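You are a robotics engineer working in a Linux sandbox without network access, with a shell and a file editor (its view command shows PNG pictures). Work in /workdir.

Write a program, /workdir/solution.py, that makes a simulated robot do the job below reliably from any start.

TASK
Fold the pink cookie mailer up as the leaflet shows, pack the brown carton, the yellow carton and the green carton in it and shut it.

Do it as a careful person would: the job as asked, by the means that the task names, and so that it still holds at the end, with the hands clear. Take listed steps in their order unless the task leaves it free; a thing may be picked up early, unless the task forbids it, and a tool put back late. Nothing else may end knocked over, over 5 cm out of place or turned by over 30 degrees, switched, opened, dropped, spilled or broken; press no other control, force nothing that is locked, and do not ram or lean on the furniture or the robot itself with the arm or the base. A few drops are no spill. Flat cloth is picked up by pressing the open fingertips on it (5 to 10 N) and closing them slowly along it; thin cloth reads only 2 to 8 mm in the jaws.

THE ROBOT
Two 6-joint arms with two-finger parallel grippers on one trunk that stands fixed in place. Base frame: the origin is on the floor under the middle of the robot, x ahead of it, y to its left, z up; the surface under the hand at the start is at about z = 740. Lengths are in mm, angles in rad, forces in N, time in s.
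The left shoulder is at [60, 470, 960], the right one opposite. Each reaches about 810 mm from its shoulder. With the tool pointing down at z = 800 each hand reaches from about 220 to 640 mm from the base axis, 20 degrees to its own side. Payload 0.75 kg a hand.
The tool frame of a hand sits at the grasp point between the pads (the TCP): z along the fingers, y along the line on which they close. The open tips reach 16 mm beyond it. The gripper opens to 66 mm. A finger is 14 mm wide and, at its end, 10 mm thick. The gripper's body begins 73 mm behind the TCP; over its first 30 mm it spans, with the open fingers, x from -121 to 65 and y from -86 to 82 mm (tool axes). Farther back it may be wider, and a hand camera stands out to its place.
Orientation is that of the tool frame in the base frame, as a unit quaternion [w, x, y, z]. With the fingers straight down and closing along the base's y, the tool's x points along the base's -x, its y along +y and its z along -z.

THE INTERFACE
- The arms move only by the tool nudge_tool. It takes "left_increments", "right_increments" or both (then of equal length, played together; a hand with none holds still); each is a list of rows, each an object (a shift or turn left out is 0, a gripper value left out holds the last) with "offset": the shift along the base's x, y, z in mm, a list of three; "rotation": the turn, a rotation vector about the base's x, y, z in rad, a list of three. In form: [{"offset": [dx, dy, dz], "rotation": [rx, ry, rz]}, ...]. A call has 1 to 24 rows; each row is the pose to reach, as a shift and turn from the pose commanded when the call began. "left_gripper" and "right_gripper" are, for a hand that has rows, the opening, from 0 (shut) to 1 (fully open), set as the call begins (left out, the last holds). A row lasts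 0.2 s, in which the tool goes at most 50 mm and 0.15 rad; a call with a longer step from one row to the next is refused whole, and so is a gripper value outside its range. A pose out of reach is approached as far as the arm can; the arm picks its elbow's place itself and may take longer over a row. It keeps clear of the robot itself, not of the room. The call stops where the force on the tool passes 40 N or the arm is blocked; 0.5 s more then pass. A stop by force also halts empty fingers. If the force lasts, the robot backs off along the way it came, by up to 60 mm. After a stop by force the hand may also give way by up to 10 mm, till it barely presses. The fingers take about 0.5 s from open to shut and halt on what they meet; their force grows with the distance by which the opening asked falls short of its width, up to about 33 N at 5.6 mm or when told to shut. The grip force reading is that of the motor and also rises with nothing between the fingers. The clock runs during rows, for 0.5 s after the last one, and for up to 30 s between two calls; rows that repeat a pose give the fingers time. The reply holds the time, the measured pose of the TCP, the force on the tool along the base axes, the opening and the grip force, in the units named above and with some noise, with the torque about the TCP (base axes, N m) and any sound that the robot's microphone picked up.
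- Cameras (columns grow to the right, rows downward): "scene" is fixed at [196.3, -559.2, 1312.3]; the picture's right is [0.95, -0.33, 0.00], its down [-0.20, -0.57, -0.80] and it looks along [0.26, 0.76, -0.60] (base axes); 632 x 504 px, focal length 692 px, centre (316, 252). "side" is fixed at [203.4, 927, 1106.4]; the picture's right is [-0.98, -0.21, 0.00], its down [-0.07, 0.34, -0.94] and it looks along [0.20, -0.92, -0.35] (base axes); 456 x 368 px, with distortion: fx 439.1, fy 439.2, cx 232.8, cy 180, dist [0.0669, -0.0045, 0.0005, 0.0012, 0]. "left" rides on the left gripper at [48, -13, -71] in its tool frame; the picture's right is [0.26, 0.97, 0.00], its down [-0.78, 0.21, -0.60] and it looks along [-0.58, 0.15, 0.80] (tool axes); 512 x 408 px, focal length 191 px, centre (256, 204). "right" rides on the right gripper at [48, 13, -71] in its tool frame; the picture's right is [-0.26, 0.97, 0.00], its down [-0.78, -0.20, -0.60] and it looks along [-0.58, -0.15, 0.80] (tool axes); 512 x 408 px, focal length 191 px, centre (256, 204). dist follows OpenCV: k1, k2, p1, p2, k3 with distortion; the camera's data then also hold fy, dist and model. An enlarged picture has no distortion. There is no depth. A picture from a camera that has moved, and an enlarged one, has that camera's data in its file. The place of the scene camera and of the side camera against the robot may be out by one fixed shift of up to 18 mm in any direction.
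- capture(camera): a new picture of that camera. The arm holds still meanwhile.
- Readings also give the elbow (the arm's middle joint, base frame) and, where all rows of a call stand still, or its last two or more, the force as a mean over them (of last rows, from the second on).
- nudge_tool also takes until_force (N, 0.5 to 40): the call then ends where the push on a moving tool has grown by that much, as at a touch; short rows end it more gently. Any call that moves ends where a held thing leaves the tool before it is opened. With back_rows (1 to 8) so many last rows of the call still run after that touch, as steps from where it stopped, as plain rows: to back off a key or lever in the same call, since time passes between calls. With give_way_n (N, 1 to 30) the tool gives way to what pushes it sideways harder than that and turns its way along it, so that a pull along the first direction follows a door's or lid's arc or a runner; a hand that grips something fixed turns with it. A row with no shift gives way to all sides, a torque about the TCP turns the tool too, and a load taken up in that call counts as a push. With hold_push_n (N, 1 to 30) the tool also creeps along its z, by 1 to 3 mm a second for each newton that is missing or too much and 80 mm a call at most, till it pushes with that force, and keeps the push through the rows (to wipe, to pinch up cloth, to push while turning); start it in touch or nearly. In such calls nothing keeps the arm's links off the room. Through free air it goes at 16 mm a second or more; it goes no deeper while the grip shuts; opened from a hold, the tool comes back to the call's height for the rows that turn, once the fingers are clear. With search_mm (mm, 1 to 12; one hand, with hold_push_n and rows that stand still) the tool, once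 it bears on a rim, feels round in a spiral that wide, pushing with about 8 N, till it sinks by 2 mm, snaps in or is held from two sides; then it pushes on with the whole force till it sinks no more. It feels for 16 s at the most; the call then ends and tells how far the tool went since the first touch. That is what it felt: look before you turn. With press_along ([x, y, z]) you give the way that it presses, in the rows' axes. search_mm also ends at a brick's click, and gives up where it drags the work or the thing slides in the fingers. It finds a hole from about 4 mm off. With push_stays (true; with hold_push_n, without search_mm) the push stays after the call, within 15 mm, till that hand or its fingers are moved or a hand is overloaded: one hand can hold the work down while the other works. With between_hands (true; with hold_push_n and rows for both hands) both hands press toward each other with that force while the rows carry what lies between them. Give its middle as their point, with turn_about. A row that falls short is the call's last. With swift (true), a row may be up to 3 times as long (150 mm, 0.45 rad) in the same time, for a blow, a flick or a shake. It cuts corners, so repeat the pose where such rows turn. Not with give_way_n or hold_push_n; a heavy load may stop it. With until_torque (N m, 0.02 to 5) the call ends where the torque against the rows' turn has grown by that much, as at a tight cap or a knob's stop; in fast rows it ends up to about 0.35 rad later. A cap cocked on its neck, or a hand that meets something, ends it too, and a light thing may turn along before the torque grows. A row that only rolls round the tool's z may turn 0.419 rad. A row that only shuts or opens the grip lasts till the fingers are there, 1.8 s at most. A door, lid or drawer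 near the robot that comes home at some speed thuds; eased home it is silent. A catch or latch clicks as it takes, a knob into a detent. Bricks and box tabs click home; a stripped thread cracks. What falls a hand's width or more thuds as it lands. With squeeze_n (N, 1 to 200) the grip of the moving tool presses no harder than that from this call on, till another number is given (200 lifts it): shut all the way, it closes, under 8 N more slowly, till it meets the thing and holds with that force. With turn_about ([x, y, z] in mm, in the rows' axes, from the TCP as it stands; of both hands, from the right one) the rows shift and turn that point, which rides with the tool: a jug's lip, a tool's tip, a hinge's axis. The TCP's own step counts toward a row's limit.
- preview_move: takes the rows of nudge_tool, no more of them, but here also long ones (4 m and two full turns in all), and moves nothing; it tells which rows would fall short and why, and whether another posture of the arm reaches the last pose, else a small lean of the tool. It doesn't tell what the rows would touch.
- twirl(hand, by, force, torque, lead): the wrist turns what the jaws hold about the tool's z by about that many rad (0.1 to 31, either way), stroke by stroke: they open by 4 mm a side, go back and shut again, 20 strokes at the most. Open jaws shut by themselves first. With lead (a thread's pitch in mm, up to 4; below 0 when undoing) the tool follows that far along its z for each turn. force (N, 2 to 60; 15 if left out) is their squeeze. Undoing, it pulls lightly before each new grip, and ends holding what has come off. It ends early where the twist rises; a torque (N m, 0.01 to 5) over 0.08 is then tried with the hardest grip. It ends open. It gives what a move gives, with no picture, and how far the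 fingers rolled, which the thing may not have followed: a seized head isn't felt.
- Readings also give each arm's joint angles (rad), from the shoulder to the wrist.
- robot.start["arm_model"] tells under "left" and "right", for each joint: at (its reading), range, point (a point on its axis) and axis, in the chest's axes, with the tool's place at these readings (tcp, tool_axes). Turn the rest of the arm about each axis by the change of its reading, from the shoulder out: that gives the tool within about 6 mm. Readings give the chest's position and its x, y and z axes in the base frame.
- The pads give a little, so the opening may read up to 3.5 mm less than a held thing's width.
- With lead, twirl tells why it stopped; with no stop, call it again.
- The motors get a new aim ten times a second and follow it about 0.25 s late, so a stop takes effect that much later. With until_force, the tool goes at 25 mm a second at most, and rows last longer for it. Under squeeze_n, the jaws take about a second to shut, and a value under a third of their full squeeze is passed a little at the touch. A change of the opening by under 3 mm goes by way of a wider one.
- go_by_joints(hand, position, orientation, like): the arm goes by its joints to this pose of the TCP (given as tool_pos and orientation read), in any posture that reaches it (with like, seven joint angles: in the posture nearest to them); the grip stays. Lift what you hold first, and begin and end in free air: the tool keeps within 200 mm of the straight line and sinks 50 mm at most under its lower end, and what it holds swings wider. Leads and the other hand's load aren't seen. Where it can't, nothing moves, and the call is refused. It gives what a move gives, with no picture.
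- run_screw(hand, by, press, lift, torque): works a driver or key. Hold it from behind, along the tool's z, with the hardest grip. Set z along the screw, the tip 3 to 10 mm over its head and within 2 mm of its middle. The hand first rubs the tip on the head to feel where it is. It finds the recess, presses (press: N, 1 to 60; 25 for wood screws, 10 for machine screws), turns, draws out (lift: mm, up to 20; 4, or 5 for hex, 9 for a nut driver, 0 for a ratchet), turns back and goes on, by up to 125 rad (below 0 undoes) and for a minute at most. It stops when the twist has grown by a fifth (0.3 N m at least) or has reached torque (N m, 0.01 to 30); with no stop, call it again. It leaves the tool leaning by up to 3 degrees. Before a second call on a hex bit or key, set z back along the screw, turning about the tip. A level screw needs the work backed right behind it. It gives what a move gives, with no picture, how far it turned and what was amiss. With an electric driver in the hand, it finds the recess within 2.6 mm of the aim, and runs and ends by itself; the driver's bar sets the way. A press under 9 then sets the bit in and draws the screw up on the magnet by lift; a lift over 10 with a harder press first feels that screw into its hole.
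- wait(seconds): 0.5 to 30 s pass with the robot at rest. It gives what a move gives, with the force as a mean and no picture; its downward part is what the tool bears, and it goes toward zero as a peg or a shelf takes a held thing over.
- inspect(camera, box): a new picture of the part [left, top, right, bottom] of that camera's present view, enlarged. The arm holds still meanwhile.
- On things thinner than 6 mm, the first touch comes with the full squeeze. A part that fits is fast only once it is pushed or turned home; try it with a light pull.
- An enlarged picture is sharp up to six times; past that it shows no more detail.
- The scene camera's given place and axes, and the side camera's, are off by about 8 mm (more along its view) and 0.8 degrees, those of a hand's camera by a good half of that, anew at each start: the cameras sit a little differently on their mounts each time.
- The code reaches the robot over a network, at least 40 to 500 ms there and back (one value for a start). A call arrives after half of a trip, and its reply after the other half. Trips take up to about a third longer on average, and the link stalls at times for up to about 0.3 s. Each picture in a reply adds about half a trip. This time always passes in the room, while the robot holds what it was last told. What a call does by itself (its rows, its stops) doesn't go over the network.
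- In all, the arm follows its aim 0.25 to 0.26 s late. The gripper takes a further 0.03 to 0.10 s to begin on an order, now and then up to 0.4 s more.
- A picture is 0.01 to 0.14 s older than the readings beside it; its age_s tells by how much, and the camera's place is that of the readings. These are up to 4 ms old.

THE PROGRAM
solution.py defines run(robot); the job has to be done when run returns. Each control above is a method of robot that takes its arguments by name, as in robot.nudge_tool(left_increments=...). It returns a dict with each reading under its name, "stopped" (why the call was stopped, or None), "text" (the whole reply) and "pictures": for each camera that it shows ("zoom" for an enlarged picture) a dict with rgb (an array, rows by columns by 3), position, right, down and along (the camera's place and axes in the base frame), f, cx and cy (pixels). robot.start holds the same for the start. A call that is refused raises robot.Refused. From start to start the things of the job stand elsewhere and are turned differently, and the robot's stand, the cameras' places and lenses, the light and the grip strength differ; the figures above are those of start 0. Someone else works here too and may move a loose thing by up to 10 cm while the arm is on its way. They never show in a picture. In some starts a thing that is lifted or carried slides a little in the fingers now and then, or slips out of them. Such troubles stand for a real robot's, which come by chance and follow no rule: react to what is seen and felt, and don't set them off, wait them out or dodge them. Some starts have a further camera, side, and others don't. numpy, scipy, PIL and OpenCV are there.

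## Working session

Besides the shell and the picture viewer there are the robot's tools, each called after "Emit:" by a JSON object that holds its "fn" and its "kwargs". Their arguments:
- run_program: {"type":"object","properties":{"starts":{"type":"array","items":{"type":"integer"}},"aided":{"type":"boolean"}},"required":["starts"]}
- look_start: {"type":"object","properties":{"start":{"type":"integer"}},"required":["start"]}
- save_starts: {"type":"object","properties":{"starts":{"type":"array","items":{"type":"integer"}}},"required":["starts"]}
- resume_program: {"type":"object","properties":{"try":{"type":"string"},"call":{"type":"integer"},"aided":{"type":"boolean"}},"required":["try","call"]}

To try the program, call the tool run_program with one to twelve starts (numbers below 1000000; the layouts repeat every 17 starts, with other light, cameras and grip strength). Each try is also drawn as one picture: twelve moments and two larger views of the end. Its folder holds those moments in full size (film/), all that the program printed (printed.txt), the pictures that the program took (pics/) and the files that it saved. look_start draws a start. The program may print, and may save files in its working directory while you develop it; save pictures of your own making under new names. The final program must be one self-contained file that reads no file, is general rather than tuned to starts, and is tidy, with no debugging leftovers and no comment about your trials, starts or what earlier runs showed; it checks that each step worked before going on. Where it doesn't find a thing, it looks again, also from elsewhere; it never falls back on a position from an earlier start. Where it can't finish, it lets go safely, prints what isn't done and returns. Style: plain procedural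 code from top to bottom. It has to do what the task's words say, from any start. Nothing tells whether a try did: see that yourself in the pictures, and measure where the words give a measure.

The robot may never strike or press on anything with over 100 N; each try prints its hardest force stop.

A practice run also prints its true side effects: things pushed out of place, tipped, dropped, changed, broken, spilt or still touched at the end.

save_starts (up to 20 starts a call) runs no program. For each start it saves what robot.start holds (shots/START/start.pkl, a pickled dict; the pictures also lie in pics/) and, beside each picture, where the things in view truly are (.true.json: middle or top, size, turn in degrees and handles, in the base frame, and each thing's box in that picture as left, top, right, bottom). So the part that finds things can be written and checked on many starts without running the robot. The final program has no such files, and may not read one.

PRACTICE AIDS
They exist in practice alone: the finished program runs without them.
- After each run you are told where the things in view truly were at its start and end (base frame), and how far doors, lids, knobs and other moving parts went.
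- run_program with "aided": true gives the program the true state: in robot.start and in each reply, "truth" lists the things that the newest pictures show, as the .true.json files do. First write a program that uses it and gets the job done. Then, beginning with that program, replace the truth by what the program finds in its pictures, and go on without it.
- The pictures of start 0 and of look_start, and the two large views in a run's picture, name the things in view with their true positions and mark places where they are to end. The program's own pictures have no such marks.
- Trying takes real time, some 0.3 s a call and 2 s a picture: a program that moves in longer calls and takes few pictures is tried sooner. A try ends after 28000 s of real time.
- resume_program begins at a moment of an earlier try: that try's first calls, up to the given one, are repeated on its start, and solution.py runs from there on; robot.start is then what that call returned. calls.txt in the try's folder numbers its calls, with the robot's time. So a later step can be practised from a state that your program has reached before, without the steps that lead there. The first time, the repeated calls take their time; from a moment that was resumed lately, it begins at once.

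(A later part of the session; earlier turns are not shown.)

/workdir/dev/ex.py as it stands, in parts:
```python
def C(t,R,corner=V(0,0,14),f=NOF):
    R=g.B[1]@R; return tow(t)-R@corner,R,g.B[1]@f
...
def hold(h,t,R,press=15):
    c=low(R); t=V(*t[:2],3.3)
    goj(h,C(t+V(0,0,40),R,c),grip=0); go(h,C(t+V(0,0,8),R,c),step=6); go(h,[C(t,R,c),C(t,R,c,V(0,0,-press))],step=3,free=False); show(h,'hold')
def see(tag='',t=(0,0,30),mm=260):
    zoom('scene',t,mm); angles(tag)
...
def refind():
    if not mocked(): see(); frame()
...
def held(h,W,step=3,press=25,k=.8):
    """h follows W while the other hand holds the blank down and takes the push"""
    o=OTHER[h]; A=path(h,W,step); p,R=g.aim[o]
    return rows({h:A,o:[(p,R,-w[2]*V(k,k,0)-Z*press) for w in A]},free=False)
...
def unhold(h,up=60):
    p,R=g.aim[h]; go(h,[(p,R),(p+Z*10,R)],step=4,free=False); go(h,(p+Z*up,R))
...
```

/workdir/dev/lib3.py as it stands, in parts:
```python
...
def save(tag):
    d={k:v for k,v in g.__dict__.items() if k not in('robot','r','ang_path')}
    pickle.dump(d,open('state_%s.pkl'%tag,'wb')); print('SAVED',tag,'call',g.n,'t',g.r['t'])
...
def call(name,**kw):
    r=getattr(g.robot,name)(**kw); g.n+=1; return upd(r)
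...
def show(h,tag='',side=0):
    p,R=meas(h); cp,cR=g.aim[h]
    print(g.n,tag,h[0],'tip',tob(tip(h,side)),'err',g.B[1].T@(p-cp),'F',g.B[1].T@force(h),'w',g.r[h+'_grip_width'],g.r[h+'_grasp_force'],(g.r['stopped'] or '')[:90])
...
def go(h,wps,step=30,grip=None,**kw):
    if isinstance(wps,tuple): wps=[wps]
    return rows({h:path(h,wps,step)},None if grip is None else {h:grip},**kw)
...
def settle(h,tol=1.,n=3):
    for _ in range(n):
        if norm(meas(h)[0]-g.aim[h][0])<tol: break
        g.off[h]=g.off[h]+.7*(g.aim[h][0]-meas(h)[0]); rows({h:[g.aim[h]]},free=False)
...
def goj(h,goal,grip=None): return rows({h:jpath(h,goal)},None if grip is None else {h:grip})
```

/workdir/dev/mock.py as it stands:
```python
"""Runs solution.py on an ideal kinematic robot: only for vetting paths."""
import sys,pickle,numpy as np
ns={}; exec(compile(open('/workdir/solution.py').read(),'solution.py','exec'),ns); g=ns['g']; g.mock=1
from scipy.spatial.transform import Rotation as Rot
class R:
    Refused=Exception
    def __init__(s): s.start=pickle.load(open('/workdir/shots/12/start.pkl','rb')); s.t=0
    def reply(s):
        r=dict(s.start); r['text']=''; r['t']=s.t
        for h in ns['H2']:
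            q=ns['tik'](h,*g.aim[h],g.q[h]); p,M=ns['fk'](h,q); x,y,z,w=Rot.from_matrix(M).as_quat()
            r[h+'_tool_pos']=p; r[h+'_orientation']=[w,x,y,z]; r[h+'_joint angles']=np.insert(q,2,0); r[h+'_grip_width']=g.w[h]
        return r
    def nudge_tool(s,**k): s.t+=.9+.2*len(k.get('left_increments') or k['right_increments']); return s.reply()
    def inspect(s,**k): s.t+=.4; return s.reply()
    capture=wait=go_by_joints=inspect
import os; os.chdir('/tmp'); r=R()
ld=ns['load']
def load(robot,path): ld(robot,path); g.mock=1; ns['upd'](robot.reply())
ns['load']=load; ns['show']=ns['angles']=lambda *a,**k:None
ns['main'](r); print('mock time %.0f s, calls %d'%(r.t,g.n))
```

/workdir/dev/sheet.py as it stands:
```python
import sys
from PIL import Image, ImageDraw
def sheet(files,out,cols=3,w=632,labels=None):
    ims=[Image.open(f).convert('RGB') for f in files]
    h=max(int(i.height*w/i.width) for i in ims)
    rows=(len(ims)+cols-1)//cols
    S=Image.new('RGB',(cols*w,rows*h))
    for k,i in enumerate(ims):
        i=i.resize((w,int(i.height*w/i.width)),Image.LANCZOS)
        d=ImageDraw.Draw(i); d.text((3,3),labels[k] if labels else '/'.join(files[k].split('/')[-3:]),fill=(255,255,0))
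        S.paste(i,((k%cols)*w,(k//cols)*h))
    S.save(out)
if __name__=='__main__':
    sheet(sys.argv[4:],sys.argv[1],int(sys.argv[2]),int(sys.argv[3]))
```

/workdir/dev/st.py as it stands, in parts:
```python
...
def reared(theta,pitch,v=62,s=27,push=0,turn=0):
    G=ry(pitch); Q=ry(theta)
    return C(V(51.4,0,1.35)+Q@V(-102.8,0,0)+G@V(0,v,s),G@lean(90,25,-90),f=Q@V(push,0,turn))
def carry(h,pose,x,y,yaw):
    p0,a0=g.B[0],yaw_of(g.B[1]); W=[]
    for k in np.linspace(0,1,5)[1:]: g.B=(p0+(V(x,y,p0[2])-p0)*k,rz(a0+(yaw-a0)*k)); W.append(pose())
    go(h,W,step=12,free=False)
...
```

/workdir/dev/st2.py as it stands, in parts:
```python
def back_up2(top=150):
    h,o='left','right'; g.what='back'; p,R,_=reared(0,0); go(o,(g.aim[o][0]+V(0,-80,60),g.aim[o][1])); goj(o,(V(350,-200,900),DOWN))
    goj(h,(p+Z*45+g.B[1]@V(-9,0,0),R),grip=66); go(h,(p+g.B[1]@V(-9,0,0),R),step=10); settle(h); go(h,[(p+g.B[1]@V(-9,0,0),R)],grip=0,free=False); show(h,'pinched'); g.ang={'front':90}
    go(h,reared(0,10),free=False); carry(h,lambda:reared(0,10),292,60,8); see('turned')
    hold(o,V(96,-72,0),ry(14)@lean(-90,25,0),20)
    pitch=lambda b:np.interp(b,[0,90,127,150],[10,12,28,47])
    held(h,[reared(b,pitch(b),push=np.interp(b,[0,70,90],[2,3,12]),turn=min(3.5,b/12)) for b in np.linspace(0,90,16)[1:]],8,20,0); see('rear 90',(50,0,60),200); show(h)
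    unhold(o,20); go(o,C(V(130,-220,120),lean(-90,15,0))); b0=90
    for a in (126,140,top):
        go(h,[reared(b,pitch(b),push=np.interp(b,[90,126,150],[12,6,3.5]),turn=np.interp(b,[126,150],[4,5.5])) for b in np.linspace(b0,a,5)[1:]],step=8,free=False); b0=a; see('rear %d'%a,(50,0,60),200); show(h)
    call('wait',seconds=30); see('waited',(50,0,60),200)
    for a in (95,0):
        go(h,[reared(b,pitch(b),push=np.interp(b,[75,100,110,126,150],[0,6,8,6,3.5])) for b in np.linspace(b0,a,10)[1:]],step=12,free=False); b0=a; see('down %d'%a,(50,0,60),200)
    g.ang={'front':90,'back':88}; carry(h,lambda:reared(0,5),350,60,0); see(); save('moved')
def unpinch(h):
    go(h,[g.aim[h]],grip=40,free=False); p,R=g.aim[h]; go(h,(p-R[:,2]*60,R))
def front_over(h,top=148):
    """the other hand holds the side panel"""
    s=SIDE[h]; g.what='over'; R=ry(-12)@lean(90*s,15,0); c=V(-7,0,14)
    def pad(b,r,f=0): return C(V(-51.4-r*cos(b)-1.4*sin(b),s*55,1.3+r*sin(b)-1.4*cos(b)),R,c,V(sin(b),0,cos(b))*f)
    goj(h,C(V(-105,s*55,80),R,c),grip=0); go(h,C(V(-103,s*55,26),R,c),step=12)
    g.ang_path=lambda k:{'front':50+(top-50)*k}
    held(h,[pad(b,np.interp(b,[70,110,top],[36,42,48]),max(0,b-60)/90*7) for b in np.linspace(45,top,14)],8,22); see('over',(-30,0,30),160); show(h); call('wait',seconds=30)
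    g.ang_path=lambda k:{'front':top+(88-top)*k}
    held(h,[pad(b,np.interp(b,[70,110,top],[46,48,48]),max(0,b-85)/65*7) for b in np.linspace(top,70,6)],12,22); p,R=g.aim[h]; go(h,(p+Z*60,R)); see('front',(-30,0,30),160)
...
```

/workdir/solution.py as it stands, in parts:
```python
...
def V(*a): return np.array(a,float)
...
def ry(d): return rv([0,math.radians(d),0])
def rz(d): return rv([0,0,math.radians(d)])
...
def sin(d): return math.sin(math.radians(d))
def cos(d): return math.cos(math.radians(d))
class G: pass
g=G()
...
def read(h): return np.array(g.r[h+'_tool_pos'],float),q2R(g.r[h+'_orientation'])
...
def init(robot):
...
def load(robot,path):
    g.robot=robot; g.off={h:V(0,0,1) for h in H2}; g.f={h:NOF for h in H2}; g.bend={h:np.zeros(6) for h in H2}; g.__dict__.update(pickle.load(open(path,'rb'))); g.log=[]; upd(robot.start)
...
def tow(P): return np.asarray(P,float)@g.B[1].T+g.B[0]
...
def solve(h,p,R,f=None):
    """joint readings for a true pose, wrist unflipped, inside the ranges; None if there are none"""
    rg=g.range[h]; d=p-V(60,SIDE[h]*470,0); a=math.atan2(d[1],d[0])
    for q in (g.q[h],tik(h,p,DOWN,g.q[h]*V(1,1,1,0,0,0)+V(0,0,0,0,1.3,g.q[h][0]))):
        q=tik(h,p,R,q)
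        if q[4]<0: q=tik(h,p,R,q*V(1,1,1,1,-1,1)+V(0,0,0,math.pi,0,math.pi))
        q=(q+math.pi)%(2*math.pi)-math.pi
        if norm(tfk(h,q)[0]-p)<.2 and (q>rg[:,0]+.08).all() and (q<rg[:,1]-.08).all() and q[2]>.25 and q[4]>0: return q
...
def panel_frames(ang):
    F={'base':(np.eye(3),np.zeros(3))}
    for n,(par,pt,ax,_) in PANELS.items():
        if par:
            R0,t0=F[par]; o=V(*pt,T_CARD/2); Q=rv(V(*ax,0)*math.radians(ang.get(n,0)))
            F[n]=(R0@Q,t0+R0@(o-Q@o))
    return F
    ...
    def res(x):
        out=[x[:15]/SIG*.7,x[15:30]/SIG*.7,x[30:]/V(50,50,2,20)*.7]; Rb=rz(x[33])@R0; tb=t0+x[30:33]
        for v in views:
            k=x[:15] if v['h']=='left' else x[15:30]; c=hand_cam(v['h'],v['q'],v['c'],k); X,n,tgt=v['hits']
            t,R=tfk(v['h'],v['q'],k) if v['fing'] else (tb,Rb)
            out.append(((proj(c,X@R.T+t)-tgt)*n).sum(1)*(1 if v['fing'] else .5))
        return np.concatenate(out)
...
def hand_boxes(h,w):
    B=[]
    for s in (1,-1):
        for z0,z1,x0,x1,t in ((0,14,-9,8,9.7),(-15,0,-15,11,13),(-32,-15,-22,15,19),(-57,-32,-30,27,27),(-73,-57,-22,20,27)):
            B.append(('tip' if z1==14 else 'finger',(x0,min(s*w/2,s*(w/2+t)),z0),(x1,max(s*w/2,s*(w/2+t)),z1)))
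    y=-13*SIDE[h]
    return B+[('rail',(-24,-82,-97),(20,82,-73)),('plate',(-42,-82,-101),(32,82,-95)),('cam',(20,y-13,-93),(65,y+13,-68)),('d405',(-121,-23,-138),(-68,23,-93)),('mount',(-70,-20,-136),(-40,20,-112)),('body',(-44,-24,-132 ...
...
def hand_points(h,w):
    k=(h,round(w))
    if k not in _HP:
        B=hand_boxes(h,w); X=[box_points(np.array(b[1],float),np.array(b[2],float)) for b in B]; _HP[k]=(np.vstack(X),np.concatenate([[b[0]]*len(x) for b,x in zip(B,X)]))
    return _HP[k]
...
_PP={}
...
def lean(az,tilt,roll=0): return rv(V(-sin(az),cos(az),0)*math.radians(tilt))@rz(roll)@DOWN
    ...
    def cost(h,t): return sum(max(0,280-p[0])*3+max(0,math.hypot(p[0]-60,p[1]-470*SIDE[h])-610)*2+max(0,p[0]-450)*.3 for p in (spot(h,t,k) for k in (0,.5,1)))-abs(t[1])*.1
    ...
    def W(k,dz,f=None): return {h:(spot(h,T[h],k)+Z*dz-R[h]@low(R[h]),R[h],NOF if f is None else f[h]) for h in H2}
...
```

```bash
cd /workdir/dev; cat > opt.py <<'EOF'
"""offline: best hand orientations along a fingertip path"""
import pickle,numpy as np,itertools,sys
exec(compile(open('/workdir/solution.py').read(),'solution.py','exec'))
class Rb: start=pickle.load(open('/workdir/shots/12/start.pkl','rb'))
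init(Rb); g.B=(V(375,20,740),rz(0)); g.leaf=570
def ori(h,fw,out,roll): return ry(fw)@lean(90*SIDE[h],out,roll*SIDE[h])
def cloud(ang,skip=()):
    F=panel_frames(ang); X=[];N=[]
    for n,P in _PP.items():
        if n in skip or (abs(F[n][0][2,2])>.999 and F[n][1][2]<1): continue
        X.append((P@F[n][0].T+F[n][1])[::2]); N+=[n]*len(X[-1])
    return (np.vstack(X),np.array(N)) if X else (np.zeros((0,3)),np.array([]))
def clear(h,p,R,w,cl,tgt=(),other=None):
    """p,R in the box frame"""
    B=hand_boxes(h,w); lo=np.array([b[1] for b in B],np.float32); hi=np.array([b[2] for b in B],np.float32); X,N=cl; res={}
    if len(X):
        Y=((X-p)@R).astype(np.float32); m=(abs(Y[:,0]+28)<110)&(abs(Y[:,1])<100)&(Y[:,2]<30)
        if m.any():
            Y=Y[m]; d=np.maximum(np.maximum(lo-Y[:,None],Y[:,None]-hi).max(2),-30)-1.2; n=N[m]
            t=np.isin(n,tgt); near=np.array([b[2][2]>-40 and b[0] in('tip','finger') for b in B]); d[np.ix_(t,near)]+=14
            i,j=np.unravel_index(d.argmin(),d.shape); res[B[j][0]+'-'+n[i]]=d[i,j]
    K=np.array([[(lo,hi)[a][:,0],(lo,hi)[b][:,1],(lo,hi)[c][:,2]] for a in(0,1) for b in(0,1) for c in(0,1)]).transpose(0,2,1); big=np.array([b[0] not in('tip','finger') for b in B])
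    Kb=K[:,big].reshape(-1,3)@R.T+p; W=tow(Kb); res['table']=Kb[:,2].min()-22; res['stand']=np.maximum(W[:,0]-187,W[:,2]-840).min()-6; res['leaf']=(g.leaf+(W[:,2]-740)*.25-W[:,0]).min()-6
    if other is not None:
        Y=((other-p)@R).astype(np.float32); m=(abs(Y[:,0]+28)<130)&(abs(Y[:,1])<120)
        if m.any(): res['hand']=np.maximum(lo-Y[m][:,None],Y[m][:,None]-hi).max(2).min()-8
    k=min(res,key=res.get); return res[k],k
def other_cloud(h,p,R,w): return hand_points(h,w)[0][::3]@R.T+p
def plan(h,steps,FW=range(-30,31,10),OUT=range(0,46,9),ROLL=range(-210,121,30),want=8,smooth=.02):
    """steps: (tip, corner, w, ang, targets, other)"""
    O=list(itertools.product(FW,OUT,ROLL)); RS=[ori(h,*o) for o in O]; A=np.array(O,float); T=np.abs(A[:,None]-A[None])@V(1,1,.6); cost=None; back=[]; info=[]
    for t,c,w,ang,tgt,oth in steps:
        cl=cloud(ang); row=[]; inf=[]
        for o,R in zip(O,RS):
            p=np.array(t)-R@c; d,k=clear(h,p,R,w,cl,tgt,oth); e=max(0,want-d)**1.5+.002*(abs(o[0])+o[1])
            if e<25:
                q=solve(h,tow(p),g.B[1]@R)
                if q is None or q[4]<.3 or q[2]<.45: e+=100; k='REACH'
            row.append(e); inf.append((d,k))
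        row=np.array(row); info.append(inf)
        if cost is None: cost=row
        else: M=cost[:,None]+smooth*T+.0004*T**2; back.append(M.argmin(0)); cost=M.min(0)+row
    i=cost.argmin(); seq=[i]
    for b in back[::-1]: seq.append(b[seq[-1]])
    for k,i in enumerate(seq[::-1]): print(k,np.round(steps[k][0]),O[i],'%.0f %s'%info[k][i])
EOF
cat > o1.py <<'EOF'
exec(open('opt.py').read())
h='left'; s=1; c=V(0,0,14); Rp=ori('right',-5,25,90); oth=other_cloud('right',V(-51.4,-55,28)-Rp@c,Rp,3)
for k in (-1,1):
    wall=88; up=V(k*cos(wall),0,sin(wall)); n=V(-k*sin(wall),0,cos(wall)); o=V(k*51.4,s*90,1.3)+up*20; name='fearL' if k<0 else 'bearL'; S=[]
    for b in (-35,0,25,50,80,110,145):
        e=V(0,s,0)*cos(b)+n*sin(b); m=n*cos(b)-V(0,s,0)*sin(b)
        S.append((o+e*33-m*11,c,0,{'front':88,'back':88,name:max(b,0)}|({'fearL':80} if k>0 else {}),(name,),oth))
    plan(h,S)
EOF
time python3 o1.py
```

```text
0 [-80. 111.  20.] (0, 18, -180) 9 stand
1 [-63. 123.  21.] (0, 18, -180) 10 stand
2 [-48. 125.  21.] (0, 18, -180) 11 finger-fearL
3 [-34. 120.  22.] (0, 18, -180) 13 finger-fearL
4 [-22. 107.  22.] (0, 18, -180) 9 finger-front
5 [-17.  89.  23.] (0, 36, -180) 11 cam-wingL
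6 [-24.  69.  22.] (0, 9, -180) 6 finger-front
0 [ 80. 111.  20.] (-20, 45, -30) 9 rail-wingL
1 [ 63. 123.  21.] (-20, 45, -30) 7 finger-wingL
2 [ 48. 125.  21.] (-20, 36, -30) 9 finger-bearL
3 [ 34. 120.  22.] (-10, 36, -30) 12 finger-wingL
4 [ 22. 107.  22.] (-10, 36, 0) 10 body-wingL
5 [17. 89. 23.] (-10, 9, 0) 4 finger-fearL
6 [24. 69. 22.] (-30, 0, 30) 7 finger-fearL
real	0m48.645s
user	0m47.032s
sys	0m0.194s
```

```bash
cd /workdir/dev; cat > o1.py <<'EOF'
exec(open('opt.py').read())
h='left'; s=1; c=V(0,0,14); Rp=ori('right',-5,25,90); oth=other_cloud('right',V(-51.4,-55,28)-Rp@c,Rp,3)
for k in (1,-1):
    wall=88; up=V(k*cos(wall),0,sin(wall)); n=V(-k*sin(wall),0,cos(wall)); o=V(k*51.4,s*90,1.3)+up*20; name='fearL' if k<0 else 'bearL'; S=[]
    for b in (-30,0,25,50,80,110,145):
        e=V(0,s,0)*cos(b)+n*sin(b); m=n*cos(b)-V(0,s,0)*sin(b)
        S.append((o+e*(35 if b<40 else 31)-m*11,c,0,{'front':88,'back':88,name:max(b,0)}|({'bearL':80} if k<0 else {}),(name,),oth))
    plan(h,S,ROLL=range(-210,-59,15),FW=range(-30,21,10))
EOF
time python3 o1.py
```

```text
0 [ 79. 115.  20.] (10, 36, -135) 9 d405-wingL
1 [ 63. 125.  21.] (10, 36, -135) 9 finger-bearL
2 [ 47. 126.  21.] (0, 36, -135) 8 finger-wingL
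3 [ 35. 118.  22.] (-20, 36, -165) 11 table
4 [ 23. 106.  22.] (-30, 9, -165) 9 finger-bearL
5 [19. 90. 22.] (-30, 9, -165) 11 finger-fearL
6 [25. 71. 22.] (-30, 9, -165) 10 cam-wingL
0 [-79. 115.  20.] (0, 18, -165) 16 finger-front
1 [-63. 125.  21.] (0, 18, -165) 11 finger-fearL
2 [-47. 126.  21.] (0, 18, -165) 10 finger-fearL
3 [-35. 118.  22.] (0, 18, -165) 11 finger-front
4 [-23. 106.  22.] (0, 18, -165) 11 finger-bearL
5 [-19.  90.  22.] (0, 27, -165) 8 finger-bearL
6 [-25.  71.  22.] (10, 27, -165) 5 finger-front
real	0m49.644s
user	0m48.195s
sys	0m0.161s
```

```bash
cd /workdir/dev; python3 - <<'EOF'
s=open('st2.py').read()
s=s[:s.index('def front_over')]
s=s.replace("carry(h,lambda:reared(0,5),350,60,0)","carry(h,lambda:reared(0,8),375,20,0)").replace("292,60,8","296,60,8")
s+='''def ori(h,fw,out,roll): return ry(fw)@lean(90*SIDE[h],out,roll*SIDE[h])
def table_at(x,xs,rows_): return [np.interp(x,xs,c) for c in zip(*rows_)]
def front_over(h,top=148):
    """the other hand holds the side panel"""
    s=SIDE[h]; g.what='over'; c=V(0,0,14); Rf=lambda b:ori(h,np.interp(b,[70,top],[0,-12]),15,-165)
    def pad(b,r,f=0): return C(V(-51.4-r*cos(b)-8*sin(b)**2,s*55,1.3+r*sin(b)-2*cos(b)),Rf(b),c,V(sin(b),0,cos(b))*f)
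    goj(h,C(V(-108,s*55,85),Rf(0),c),grip=0); go(h,C(V(-106,s*55,28),Rf(0),c),step=12)
    g.ang_path=lambda k:{'front':50+(top-50)*k}
    held(h,[pad(b,np.interp(b,[70,110,top],[36,42,46]),max(0,b-60)/90*7) for b in np.linspace(50,top,14)],8,22); see('over',(-30,0,30),160); show(h); call('wait',seconds=30)
    g.ang_path=lambda k:{'front':top+(88-top)*k}
    held(h,[pad(b,48,max(0,b-85)/65*7) for b in np.linspace(top,70,6)],12,22); p,R=g.aim[h]; go(h,(p+Z*60,R)); see('front',(-30,0,30),160)
def ear(h,k,wall=88,over=145,wait=5):
    """k=-1 front, +1 back"""
    s=SIDE[h]; g.what='ear'; name=('fear' if k<0 else 'bear')+h[0].upper(); c=V(0,0,14); W=[]
    up=V(k*cos(wall),0,sin(wall)); n=V(-k*sin(wall),0,cos(wall)); o=V(k*51.4,s*90,1.3)+up*20
    for b in np.linspace(-35,over,13):
        e=V(0,s,0)*cos(b)+n*sin(b); m=n*cos(b)-V(0,s,0)*sin(b)
        R=ori(h,0,20,-165) if k<0 else ori(h,*table_at(b,[0,25,50,85],[(10,38,-135),(0,38,-135),(-15,32,-150),(-25,12,-165)]))
        W.append(C(o+e*np.interp(b,[25,60],[35,31])-m*11,R,c,m*np.clip(b/50,0,3)))
    p,R,_=W[0]; goj(h,(p+g.B[1]@V(0,s*60,70),R),grip=0); go(h,[(p+g.B[1]@V(0,s*40,12),R),W[0]],step=15)
    g.ang_path=lambda t:{name:max(0,-35+(over+35)*t)}
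    go(h,W,step=9,free=False); see('ear in',(0,60*s,30),150); show(h); call('wait',seconds=wait)
    g.ang[name]=80; p,R,_=W[7]
    go(h,[w[:2] for w in W[-2:6:-2]]+[(p+g.B[1]@V(0,s*45,25),R),(p+g.B[1]@V(0,s*70,70),R)],step=14,free=False); see('ear out',(0,60*s,30),150)
def pinch_front2(h):
    g.what='pinch'; s=SIDE[h]; p,R,_=C(V(-51.4,s*55,28),ori(h,-5,25,90)); goj(h,(p-R[:,2]*60,R),grip=40); go(h,(p,R),step=12); settle(h); go(h,[(p,R)],grip=0,free=False); show(h,'pinched')
'''
open('st2.py','w').write(s)
EOF
cat > e.py <<'EOF'
def main(robot):
    load(robot,'/workdir/runs/069_start12/state_front.pkl'); g.leaf=570; g.ang={'front':70}
    back_up2(); unpinch('left'); refind()
    hold('right',V(5,-135,0),ori('right',0,25,-150),22); front_over('left'); unhold('right',70); refind(); save('over')
    pinch_front2('left'); ear('right',1); ear('right',-1); save('ears')
EOF
./mk.sh lib3.py model.py vis1.py cal2.py coll.py ex.py st.py st2.py e.py; python3 mock.py 2>&1 | grep -E 'VET|REACH|mock|Err' | tail -n +5; grep -E 'carton' ../runs/069_start12/printed.txt | head -3; ls ../shots/12
```

```text
   VET 114 back l:wrist-leaflet -7@3/4
   VET 118 back l:wrist-leaflet 7@0/18
   VET 120 back l:tip-front -4@17/18 l:rail-stand 2@17/18 l:finger-front -7@17/18 l:finger-fearL -2@17/18
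   VET 122 back l:rail-stand 3@0/8 l:finger-fearL -6@5/8 l:finger-front -7@7/8 l:tip-front -6@7/8
   VET 125 back l:plate-lid 2@0/2
   VET 126 back r:tip-wingR -1@7/23 r:finger-wingR -7@12/23
   VET 127 back r:rail-wingR -5@5/6 r:plate-wingR -2@5/6
   VET 128 back r:rail-wingR -6@2/9 r:plate-wingR -4@2/9
   VET 131 over l:finger-front -2@2/17 r:rail-wingR -6@0/17 r:plate-wingR -4@0/17 l:tip-front -2@16/17 r:finger-fearR 0@16/17
   VET 134 over l:tip-front -4@0/10 l:finger-front 2@0/10 r:rail-wingR -6@0/10 r:plate-wingR -4@0/10 r:finger-fearR 3@2/10
   VET 137 over r:rail-wingR -6@0/7 r:plate-wingR -4@0/7
   VET 142 pinch l:tip-front -2@0/1 l:finger-front -2@0/1 l:finger-fearL -2@0/1
   VET 145 ear r:tip-bearR 0@6/26 r:finger-bearR -3@4/26 r:rail-wingR -9@12/26
   REACH 145 ear right 11 26 [0.67, 0.62, 1.85, 1.11, 0.41, -3.03]
   VET 149 ear r:tip-bearR -4@2/13 r:finger-bearR -7@1/13
   REACH 149 ear right 4 13 [0.87, 0.58, 1.86, -0.09, 0.19, -2.04]
   VET 153 ear r:finger-fearR -4@20/21 r:tip-fearR -2@18/21 r:finger-front 1@20/21
   VET 156 ear r:tip-fearR -5@1/13 r:finger-fearR -7@0/13
mock time 132 s, calls 158
pics
start.pkl
```

```bash
cd /workdir/dev; python3 - <<'EOF'
s=open('opt.py').read()
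s=s[:s.index('def plan')]+'''def plan(h,steps,FW=range(-30,31,10),OUT=range(0,46,9),ROLL=range(-210,121,30),want=8,smooth=2.,q5=.42):
    """steps: (tip, corner, w, ang, targets, other)"""
    O=list(itertools.product(FW,OUT,ROLL)); RS=[ori(h,*o) for o in O]; cost=None; back=[]; info=[]; Qp=None
    for t,c,w,ang,tgt,oth in steps:
        cl=cloud(ang); row=[]; inf=[]; Q=[]
        for o,R in zip(O,RS):
            p=np.array(t)-R@c; d,k=clear(h,p,R,w,cl,tgt,oth); e=max(0,want-d)**1.5+.002*(abs(o[0])+abs(o[1])); q=None
            if e<40:
                q=solve(h,tow(p),g.B[1]@R)
                if q is None or q[4]<q5 or q[2]<.45 or abs(q[5])>2.85: e+=100; k='REACH'
            q=np.zeros(6) if q is None else q
            row.append(e); inf.append((d,k,q[3],q[4],q[5])); Q.append(q)
        row=np.array(row); info.append(inf); Q=np.array(Q)
        if cost is None: cost=row
        else: T=np.abs(Qp[:,None,3:]-Q[None,:,3:]).sum(2); M=cost[:,None]+smooth*(T*.3+T**2*.5); back.append(M.argmin(0)); cost=M.min(0)+row
        Qp=Q
    i=cost.argmin(); seq=[i]
    for b in back[::-1]: seq.append(b[seq[-1]])
    for k,i in enumerate(seq[::-1]): print(k,np.round(steps[k][0]),O[i],'%.0f %s q %.1f %.1f %.1f'%info[k][i])
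'''
open('opt.py','w').write(s)
s=open('o1.py').read().replace('for k in (1,-1)','for k in (1,)').replace("FW=range(-30,21,10))","FW=range(-24,17,8),OUT=range(-8,46,8))").replace("(-30,0,25,50,80,110,145)","(-20,10,30,50,70,90,115,145)")
open('o1.py','w').write(s)
EOF
time python3 o1.py
```

```text
0 [ 74. 119.  21.] (0, 40, -60) 9 rail-wingL q 1.1 0.7 -1.5
1 [ 57. 126.  21.] (0, 40, -60) 8 finger-wingL q 1.2 0.7 -1.5
2 [ 44. 126.  22.] (0, 40, -60) 14 finger-wingL q 1.2 0.7 -1.6
3 [ 35. 118.  22.] (0, 40, -60) 12 d405-wingL q 1.2 0.6 -1.6
4 [ 27. 111.  22.] (0, 40, -60) 7 d405-wingL q 1.3 0.6 -1.6
5 [ 21. 101.  22.] (-24, 0, -165) 7 cam-wingL q -0.6 0.6 -1.4
6 [19. 87. 22.] (-24, 0, -150) 10 finger-fearL q -0.6 0.6 -1.2
7 [25. 71. 22.] (-24, 0, -150) 7 plate-lid q -0.6 0.7 -1.2
real	0m28.386s
user	0m27.427s
sys	0m0.201s
```

```bash
cd /workdir/dev; sed -i 's/OUT=range(-8,46,8))/OUT=range(35,61,5),smooth=8)/; s/ROLL=range(-210,-59,15)/ROLL=range(-120,-29,10)/; s/up\*20/up*26/' o1.py; sed -i "s/res\['table'\]=Kb\[:,2\].min()-22/res['table']=Kb[:,2].min()-8/" opt.py; time python3 o1.py
```

```text
0 [ 75. 119.  27.] (-24, 50, -60) 11 finger-wingL q 2.0 0.7 -2.6
1 [ 57. 126.  27.] (-24, 50, -60) 8 finger-bearL q 2.0 0.7 -2.7
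2 [ 44. 126.  28.] (-24, 50, -60) 12 finger-bearL q 2.1 0.7 -2.7
3 [ 36. 118.  28.] (-24, 50, -60) 15 finger-bearL q 2.1 0.7 -2.7
4 [ 27. 111.  28.] (-24, 50, -60) 16 table q 2.2 0.7 -2.7
5 [ 21. 101.  28.] (-24, 50, -60) 11 finger-wingL q 2.2 0.7 -2.8
6 [20. 87. 28.] (-24, 50, -60) 10 finger-wingL q 2.2 0.6 -2.7
7 [26. 71. 28.] (-24, 50, -60) 7 finger-wingL q 2.2 0.6 -2.7
real	0m52.101s
user	0m50.254s
sys	0m0.196s
```

```bash
cd /workdir/dev; cat >> opt.py <<'EOF'
def fixed(h,steps,O):
    cls=[cloud(s[3]) for s in steps]; out=[]
    for o in O:
        R=ori(h,*o); res=[]; Q=[]
        for (t,c,w,ang,tgt,oth),cl in zip(steps,cls):
            p=np.array(t)-R@c; res.append(clear(h,p,R,w,cl,tgt,oth)); Q.append(solve(h,tow(p),g.B[1]@R))
        if all(q is not None for q in Q): Q=np.array(Q); out.append((min(res),o,Q[:,4].min(),Q[0,3],abs(Q[:,5]).max()))
    for r in sorted(out,reverse=True)[:14]: print('%.0f %s'%r[0],r[1],'q5 %.2f q4 %.1f q6 %.1f'%r[2:])
EOF
sed -i 's/^    plan(.*/    fixed(h,S,itertools.product((-20,-15,-10,-5),(45,50,55),(-80,-70,-60,-50)))/' o1.py; python3 o1.py
```

```text
7 table (-20, 55, -70) q5 0.72 q4 1.9 q6 2.8
4 finger-wingL (-20, 50, -60) q5 0.60 q4 1.8 q6 2.6
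4 finger-wingL (-15, 55, -70) q5 0.72 q4 1.8 q6 2.6
3 rail-wingL (-10, 55, -80) q5 0.73 q4 1.7 q6 2.7
3 finger-wingL (-20, 55, -60) q5 0.72 q4 1.9 q6 2.6
2 finger-wingL (-20, 50, -50) q5 0.60 q4 1.8 q6 2.4
2 rail-wingL (-20, 45, -60) q5 0.48 q4 1.8 q6 2.5
2 finger-wingL (-20, 45, -50) q5 0.48 q4 1.8 q6 2.4
1 rail-wingL (-15, 50, -70) q5 0.60 q4 1.7 q6 2.6
1 rail-wingL (-15, 55, -80) q5 0.72 q4 1.8 q6 2.8
1 finger-wingL (-15, 55, -60) q5 0.72 q4 1.8 q6 2.5
1 finger-wingL (-10, 50, -70) q5 0.62 q4 1.6 q6 2.4
1 rail-wingL (-20, 50, -70) q5 0.60 q4 1.8 q6 2.8
1 finger-wingL (-20, 55, -50) q5 0.72 q4 1.9 q6 2.5
```

```bash
cd /workdir/dev; python3 - <<'EOF'
s=open('st2.py').read()
s=s.replace("ori(h,*table_at(b,[0,25,50,85],[(10,38,-135),(0,38,-135),(-15,32,-150),(-25,12,-165)]))","ori(h,-20,50,-65)").replace("+up*20","+up*(20 if k<0 else 24)")
open('st2.py','w').write(s)
s=open('e.py').read().replace("V(5,-135,0),ori('right',0,25,-150)","V(0,-170,0),ori('right',0,20,-150)")
open('e.py','w').write(s)
EOF
./mk.sh lib3.py model.py vis1.py cal2.py coll.py ex.py st.py st2.py e.py; python3 mock.py 2>&1 | grep -E 'VET|REACH|mock|Err' | tail -n +9
```

```text
   VET 125 back l:plate-lid 2@0/2
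   VET 126 back r:finger-wingR 2@6/22
   VET 127 back r:rail-wingR -2@5/6
   VET 128 back r:rail-wingR -2@1/9
   VET 131 over l:finger-front -2@2/17 r:rail-wingR -1@0/17 l:tip-front -2@16/17
   VET 134 over l:tip-front -4@0/10 l:finger-front 2@0/10 r:rail-wingR -1@0/10
   VET 137 over r:rail-wingR -1@5/7
   VET 142 pinch l:tip-front -2@0/1 l:finger-front -2@0/1 l:finger-fearL -2@0/1
   VET 144 ear r:finger-bearR 0@7/8
   VET 145 ear r:finger-bearR -2@3/21 r:tip-bearR -0@14/21
   VET 148 ear r:tip-bearR -6@2/13 r:finger-bearR -8@1/13
   VET 152 ear r:finger-fearR -4@20/21 r:tip-fearR -2@18/21 r:finger-front 1@20/21
   VET 155 ear r:tip-fearR -5@1/13 r:finger-fearR -7@0/13
mock time 135 s, calls 157
```

Emit:
{"fn": "resume_program", "kwargs": {"try": "069_start12", "call": 93, "aided": true}}

```text
start 12: the program ran to its end; ended at 434 s after 72 calls; force stops 4, the hardest at 59 N; side effects: none; picture: runs/070_start12/film.png
truly, at the start (base frame, mm): pink cookie mailer middle [359.0, 110.0, 741.0], turned -81.0 degrees; brown carton middle [499.0, -126.0, 754.0], turned -180.0 degrees; pink cookie mailer inside top [363.0, 111.0, 743.0], turned -81.0 degrees; yellow carton middle [381.0, -163.0, 754.0], turned 39.0 degrees; green carton middle [273.0, -218.0, 754.0], turned 24.0 degrees; orange star disc middle [368.0, -436.0, 760.0], turned -90.0 degrees; blue clover disc middle [448.0, -436.0, 760.0], turned -90.0 degrees; pink cookie mailer right inner wall middle [386.0, -74.0, 741.0], turned to -0.0 degrees (shut 90.0, open 0.0); wooden disc rest middle [368.0, -436.0, 749.0], turned -90.0 degrees; yellow flower disc middle [288.0, -436.0, 760.0], turned -90.0 degrees; pink cookie mailer right wall top middle [382.0, -43.0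, 741.0], turned to -0.0 degrees (shut 90.0, open 0.0); pink cookie mailer front wall middle [279.0, 99.0, 741.0], turned to 0.0 degrees (shut 90.0, open 0.0); red press knob middle [543.0, -436.0, 754.0], turned -90.0 degrees; pink cookie mailer left front ear middle [264.0, 210.0, 741.0], turned to -0.0 degrees (shut 90.0, open 0.0); pink cookie mailer right outer wall middle [377.0, -11.0, 741.0], turned to -0.0 degrees (shut 90.0, open 0.0); pink cookie mailer right front ear middle [297.0, -12.0, 741.0], turned to -0.0 degrees (shut 90.0, open 0.0)
truly, at the end (base frame, mm): pink cookie mailer middle [316.0, 133.0, 742.0], turned -122.0 degrees; brown carton middle [499.0, -126.0, 754.0], turned -180.0 degrees; pink cookie mailer inside top [319.0, 131.0, 743.0], turned -122.0 degrees; yellow carton middle [381.0, -163.0, 754.0], turned 39.0 degrees; green carton middle [273.0, -218.0, 754.0], turned 24.0 degrees; pink cookie mailer left front ear middle [308.0, 270.0, 742.0], turned to 0.2 degrees (shut 90.0, open 0.0); pink cookie mailer front wall middle [248.0, 175.0, 741.0], turned to 0.0 degrees (shut 90.0, open 0.0); pink cookie mailer left outer wall middle [380.0, 237.0, 742.0], turned to 0.0 degrees (shut 90.0, open 0.0); pink cookie mailer left wall top middle [397.0, 265.0, 742.0], turned to -0.1 degrees (shut 90.0, open 0.0); pink cookie mailer left inner wall middle [414.0, 291.0, 742.0], turned to 0.2 degrees (shut 90.0, open 0.0); pink cookie mailer left back ear middle [442.0, 187.0, 742.0], turned to 0.2 degrees (shut 90.0, open 0.0); pink cookie mailer back wall middle [385.0, 90.0, 742.0], turned to -0.0 degrees (shut 90.0, open 0.0); pink cookie mailer right wall top middle [235.0, 1.0, 742.0], turned to 0.3 degrees (shut 90.0, open 0.0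); pink cookie mailer right outer wall middle [252.0, 28.0, 742.0], turned to -0.0 degrees (shut 90.0, open 0.0); pink cookie mailer right inner wall middle [218.0, -26.0, 742.0], turned to -0.0 degrees (shut 90.0, open 0.0); pink cookie mailer right back ear middle [324.0, -4.0, 742.0], turned to 0.2 degrees (shut 90.0, open 0.0)
truly, parts that move: pink cookie mailer right inner wall turns from 90 (shut) to 0 (open) degrees: -0 at the start, -0 to -0 on the way, -0 at the end; pink cookie mailer right wall top turns from 90 (shut) to 0 (open) degrees: -0 at the start, -0 to 0.6 on the way, 0.3 at the end; pink cookie mailer front wall turns from 90 (shut) to 0 (open) degrees: 0 at the start, 0 to 0.7 on the way, 0 at the end; pink cookie mailer left front ear turns from 90 (shut) to 0 (open) degrees: -0 at the start, -0 to 0.2 on the way, 0.2 at the end; pink cookie mailer right outer wall turns from 90 (shut) to 0 (open) degrees: -0 at the start, -0.1 to 0.4 on the way, -0 at the end; pink cookie mailer right front ear turns from 90 (shut) to 0 (open) degrees: -0 at the start, -0 to 1 on the way, 0.9 at the end; pink cookie mailer left inner wall turns from 90 (shut) to 0 (open) degrees: -0 at the start, -0 to 0.4 on the way, 0.2 at the end; pink cookie mailer left wall top turns from 90 (shut) to 0 (open) degrees: -0 at the start, -0.4 to -0 on the way, -0.1 at the end
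101 pinched l tip [-61.6  63.1  27.8] err [-1.3  1.4 -0.6] F [-3.7 -1.4  0.9] w 0.0 25.0 
104 turned ANG  [316.0, 133.0, 742.0] -32.0 0
107 hold r tip [124.  -84.2   7. ] err [ 33.7 -18.8  -1.1] F [10.7  8.4 -1.4] w 0.0 0.1 
110 rear 90 ANG  [316.0, 133.0, 742.0] -32.0 0
110  l tip [ 61.3  69.8 117.1] err [  3.8   7.9 -13.4] F [-4.7  2.6 -0.5] w 0.0 26.2 
115 rear 126 ANG  [316.0, 133.0, 742.0] -32.0 0
115  l tip [123.   63.3  98.7] err [-1.8  1.6 -9.6] F [-4.1  3.5 -0.4] w 0.0 25.5 
117 rear 140 ANG  [316.0, 133.0, 742.0] -32.0 0
117  l tip [141.7  66.9  76.6] err [ -6.    5.3 -11.6] F [-5.2  3.2  0.3] w 0.0 25.5 
119 rear 150 ANG  [316.0, 133.0, 742.0] -32.0 0
119  l tip [132.7  83.1  57.3] err [-28.2  21.3 -13.2] F [-3.8  1.3  1.1] w 0.0 25.8 
121 waited ANG  [316.0, 133.0, 742.0] -32.0 0
123 down 95 ANG  [316.0, 133.0, 742.0] -32.0 0
125 down 0 ANG  [316.0, 133.0, 742.0] -32.0 0
127  ANG  [316.0, 133.0, 742.0] -32.0 0
SAVED moved call 127 t 305.7
130  ANG  [316.0, 133.0, 742.0] -32.0 0
   > right hand out of reach, approached as far as the arm can: row 9 (row 9: the arm would meet the robot's body; short by 7.0 mm and 0.017 rad)
133 hold r tip [  39.9 -145.8   37.8] err [41.4 12.1 30.1] F [0.2 0.7 0.9] w 0.0 0.1 
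137 over ANG  [316.0, 133.0, 742.0] -32.0 0
137  l tip [-15.4  56.3  25.5] err [-0.2  1.3 -1.7] F [-2.9  0.5  2.4] w 0.0 25.9 
141 front ANG  [316.0, 133.0, 742.0] -32.0 0
144  ANG  [316.0, 133.0, 742.0] -32.0 0
SAVED over call 144 t 369.1
149 pinched l tip [-50.4  57.8  28.3] err [1.1 2.1 0.6] F [-1.8  0.4  0.9] w 0.0 26.7 
154 ear in ANG  [316.0, 133.0, 742.0] -32.0 0
154  r tip [ 71.5 -39.7  81.2] err [44.3 31.1 53.8] F [ 0.9 -5.   2.2] w 0.0 0.1 
157 ear out ANG  [316.0, 133.0, 742.0] -32.0 0
162 ear in ANG  [316.0, 133.0, 742.0] -32.0 0
162  r tip [  1.9 -39.2  79.7] err [28.3 30.1 56.7] F [ 1.6 -7.8  1.3] w 0.0 0.1 
165 ear out ANG  [316.0, 133.0, 742.0] -32.0 0
SAVED ears call 165 t 433.1
```

```bash
cd /workdir; sed -n '1,3p;40,100p' runs/069_start12/calls.txt | cut -c1-110; grep SAVED runs/069_start12/printed.txt; head -5 runs/070_start12/calls.txt | cut -c1-150
```

```text
1 1.8 s go_by_joints
2 3.3 s go_by_joints
3 4.3 s nudge_tool
40 113.4 s nudge_tool
41 113.7 s capture
42 114.8 s inspect
43 119.0 s nudge_tool
44 126.0 s nudge_tool
45 130.3 s nudge_tool
46 132.5 s nudge_tool
47 134.9 s nudge_tool
48 140.3 s nudge_tool
49 141.5 s nudge_tool
50 142.6 s nudge_tool
51 143.7 s nudge_tool
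52 146.2 s nudge_tool
53 147.6 s nudge_tool
54 147.9 s inspect
55 153.0 s nudge_tool
56 157.0 s nudge_tool
57 159.1 s nudge_tool
58 161.8 s nudge_tool
59 162.1 s inspect
60 164.8 s nudge_tool
61 166.2 s nudge_tool
62 167.7 s nudge_tool
63 170.2 s nudge_tool
64 173.4 s nudge_tool
65 173.8 s inspect
66 175.7 s nudge_tool
67 176.1 s inspect
68 178.1 s nudge_tool
69 179.6 s nudge_tool
70 180.7 s nudge_tool
71 182.0 s nudge_tool
72 183.1 s nudge_tool
73 187.0 s nudge_tool
74 187.3 s inspect
75 189.5 s nudge_tool
76 189.8 s inspect
77 191.8 s nudge_tool
78 193.3 s nudge_tool
79 199.1 s nudge_tool
80 200.2 s nudge_tool
81 200.5 s inspect
82 202.9 s nudge_tool
83 203.3 s inspect
84 205.3 s nudge_tool
85 206.7 s nudge_tool
86 211.0 s nudge_tool
87 211.4 s inspect
88 214.0 s nudge_tool
89 214.4 s inspect
90 215.8 s nudge_tool
91 218.1 s nudge_tool
92 219.5 s nudge_tool
93 219.8 s inspect
94 221.2 s nudge_tool
95 223.2 s nudge_tool
96 224.2 s nudge_tool
97 225.2 s nudge_tool
98 226.7 s nudge_tool
99 227.8 s nudge_tool
100 230.4 s nudge_tool
SAVED slid call 54 t 147.6
SAVED front call 93 t 219.5
SAVED held call 104 t 239.7
SAVED alone call 114 t 255.6
SAVED moved call 127 t 307.4
SAVED back call 134 t 346.2
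1 1.8 s go_by_joints
2 3.3 s go_by_joints
3 4.3 s nudge_tool
4 7.0 s nudge_tool
5 9.1 s nudge_tool
```

```bash
cd /workdir; cat dev/top2.py; ls shots/1/pics shots/7/pics; python3 dev/sheet.py v/a.png 3 520 shots/1/pics/*scene.png shots/7/pics/*scene.png shots/12/pics/*scene.png shots/1/pics/*left.png shots/7/pics/*left.png shots/12/pics/*left.png
```

```text
import json,sys
exec(open('lib3.py').read()); exec(open('model.py').read())
tiles=[]
for s in range(17):
    st=pickle.load(open(f'../shots/{s}/start.pkl','rb')); c=st['pictures']['scene']
    ys,xs=np.meshgrid(np.arange(520,-600,-2.6),np.arange(760,120,-2.6)); X=np.stack([xs,ys,xs*0+740],-1)
    c={k:np.array(v) for k,v in c.items()}; q=proj(c,X).astype(np.float32); im=cv2.remap(c['rgb'],q[...,0],q[...,1],cv2.INTER_LINEAR)[...,::-1].copy()
    px=lambda x,y:(int((520-y)/2.6),int((760-x)/2.6))
    for x in (200,400,550): cv2.line(im,px(x,520),px(x,-600),(0,255,255),1)
    for y in (300,0,-300): cv2.line(im,px(760,y),px(120,y),(0,255,255),1)
    import glob
    T={}
    for f in glob.glob(f'../shots/{s}/**/*.true.json',recursive=True):
        d=json.load(open(f)); d=d if isinstance(d,list) else d.get('things',d)
        for t in d: T[t['name']]=t
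    print(s,[(k[0],*map(int,v['centre'][:2])) for k,v in T.items() if 'carton' in k and 'centre' in v],'|',sorted([tuple(map(int,v['centre'][1::-1])) for k,v in T.items() if 'carton' not in k and 'mailer' not in k and 'centre' in v and v['centre'][1]<0])[-2:])
    cv2.putText(im,str(s),(5,25),0,.9,(0,0,255),2); tiles.append(im)
tiles+=[tiles[0]*0]*3
cv2.imwrite('../v/a.png',np.vstack([np.hstack(tiles[i:i+4]) for i in range(0,20,4)]))
shots/1/pics:
000_left.json
000_left.png
000_left.true.json
000_right.json
000_right.png
000_right.true.json
000_scene.json
000_scene.png
000_scene.true.json
000_side.json
000_side.png
000_side.true.json

shots/7/pics:
000_left.json
000_left.png
000_left.true.json
000_right.json
000_right.png
000_right.true.json
000_scene.json
000_scene.png
000_scene.true.json
000_side.json
000_side.png
000_side.true.json
```

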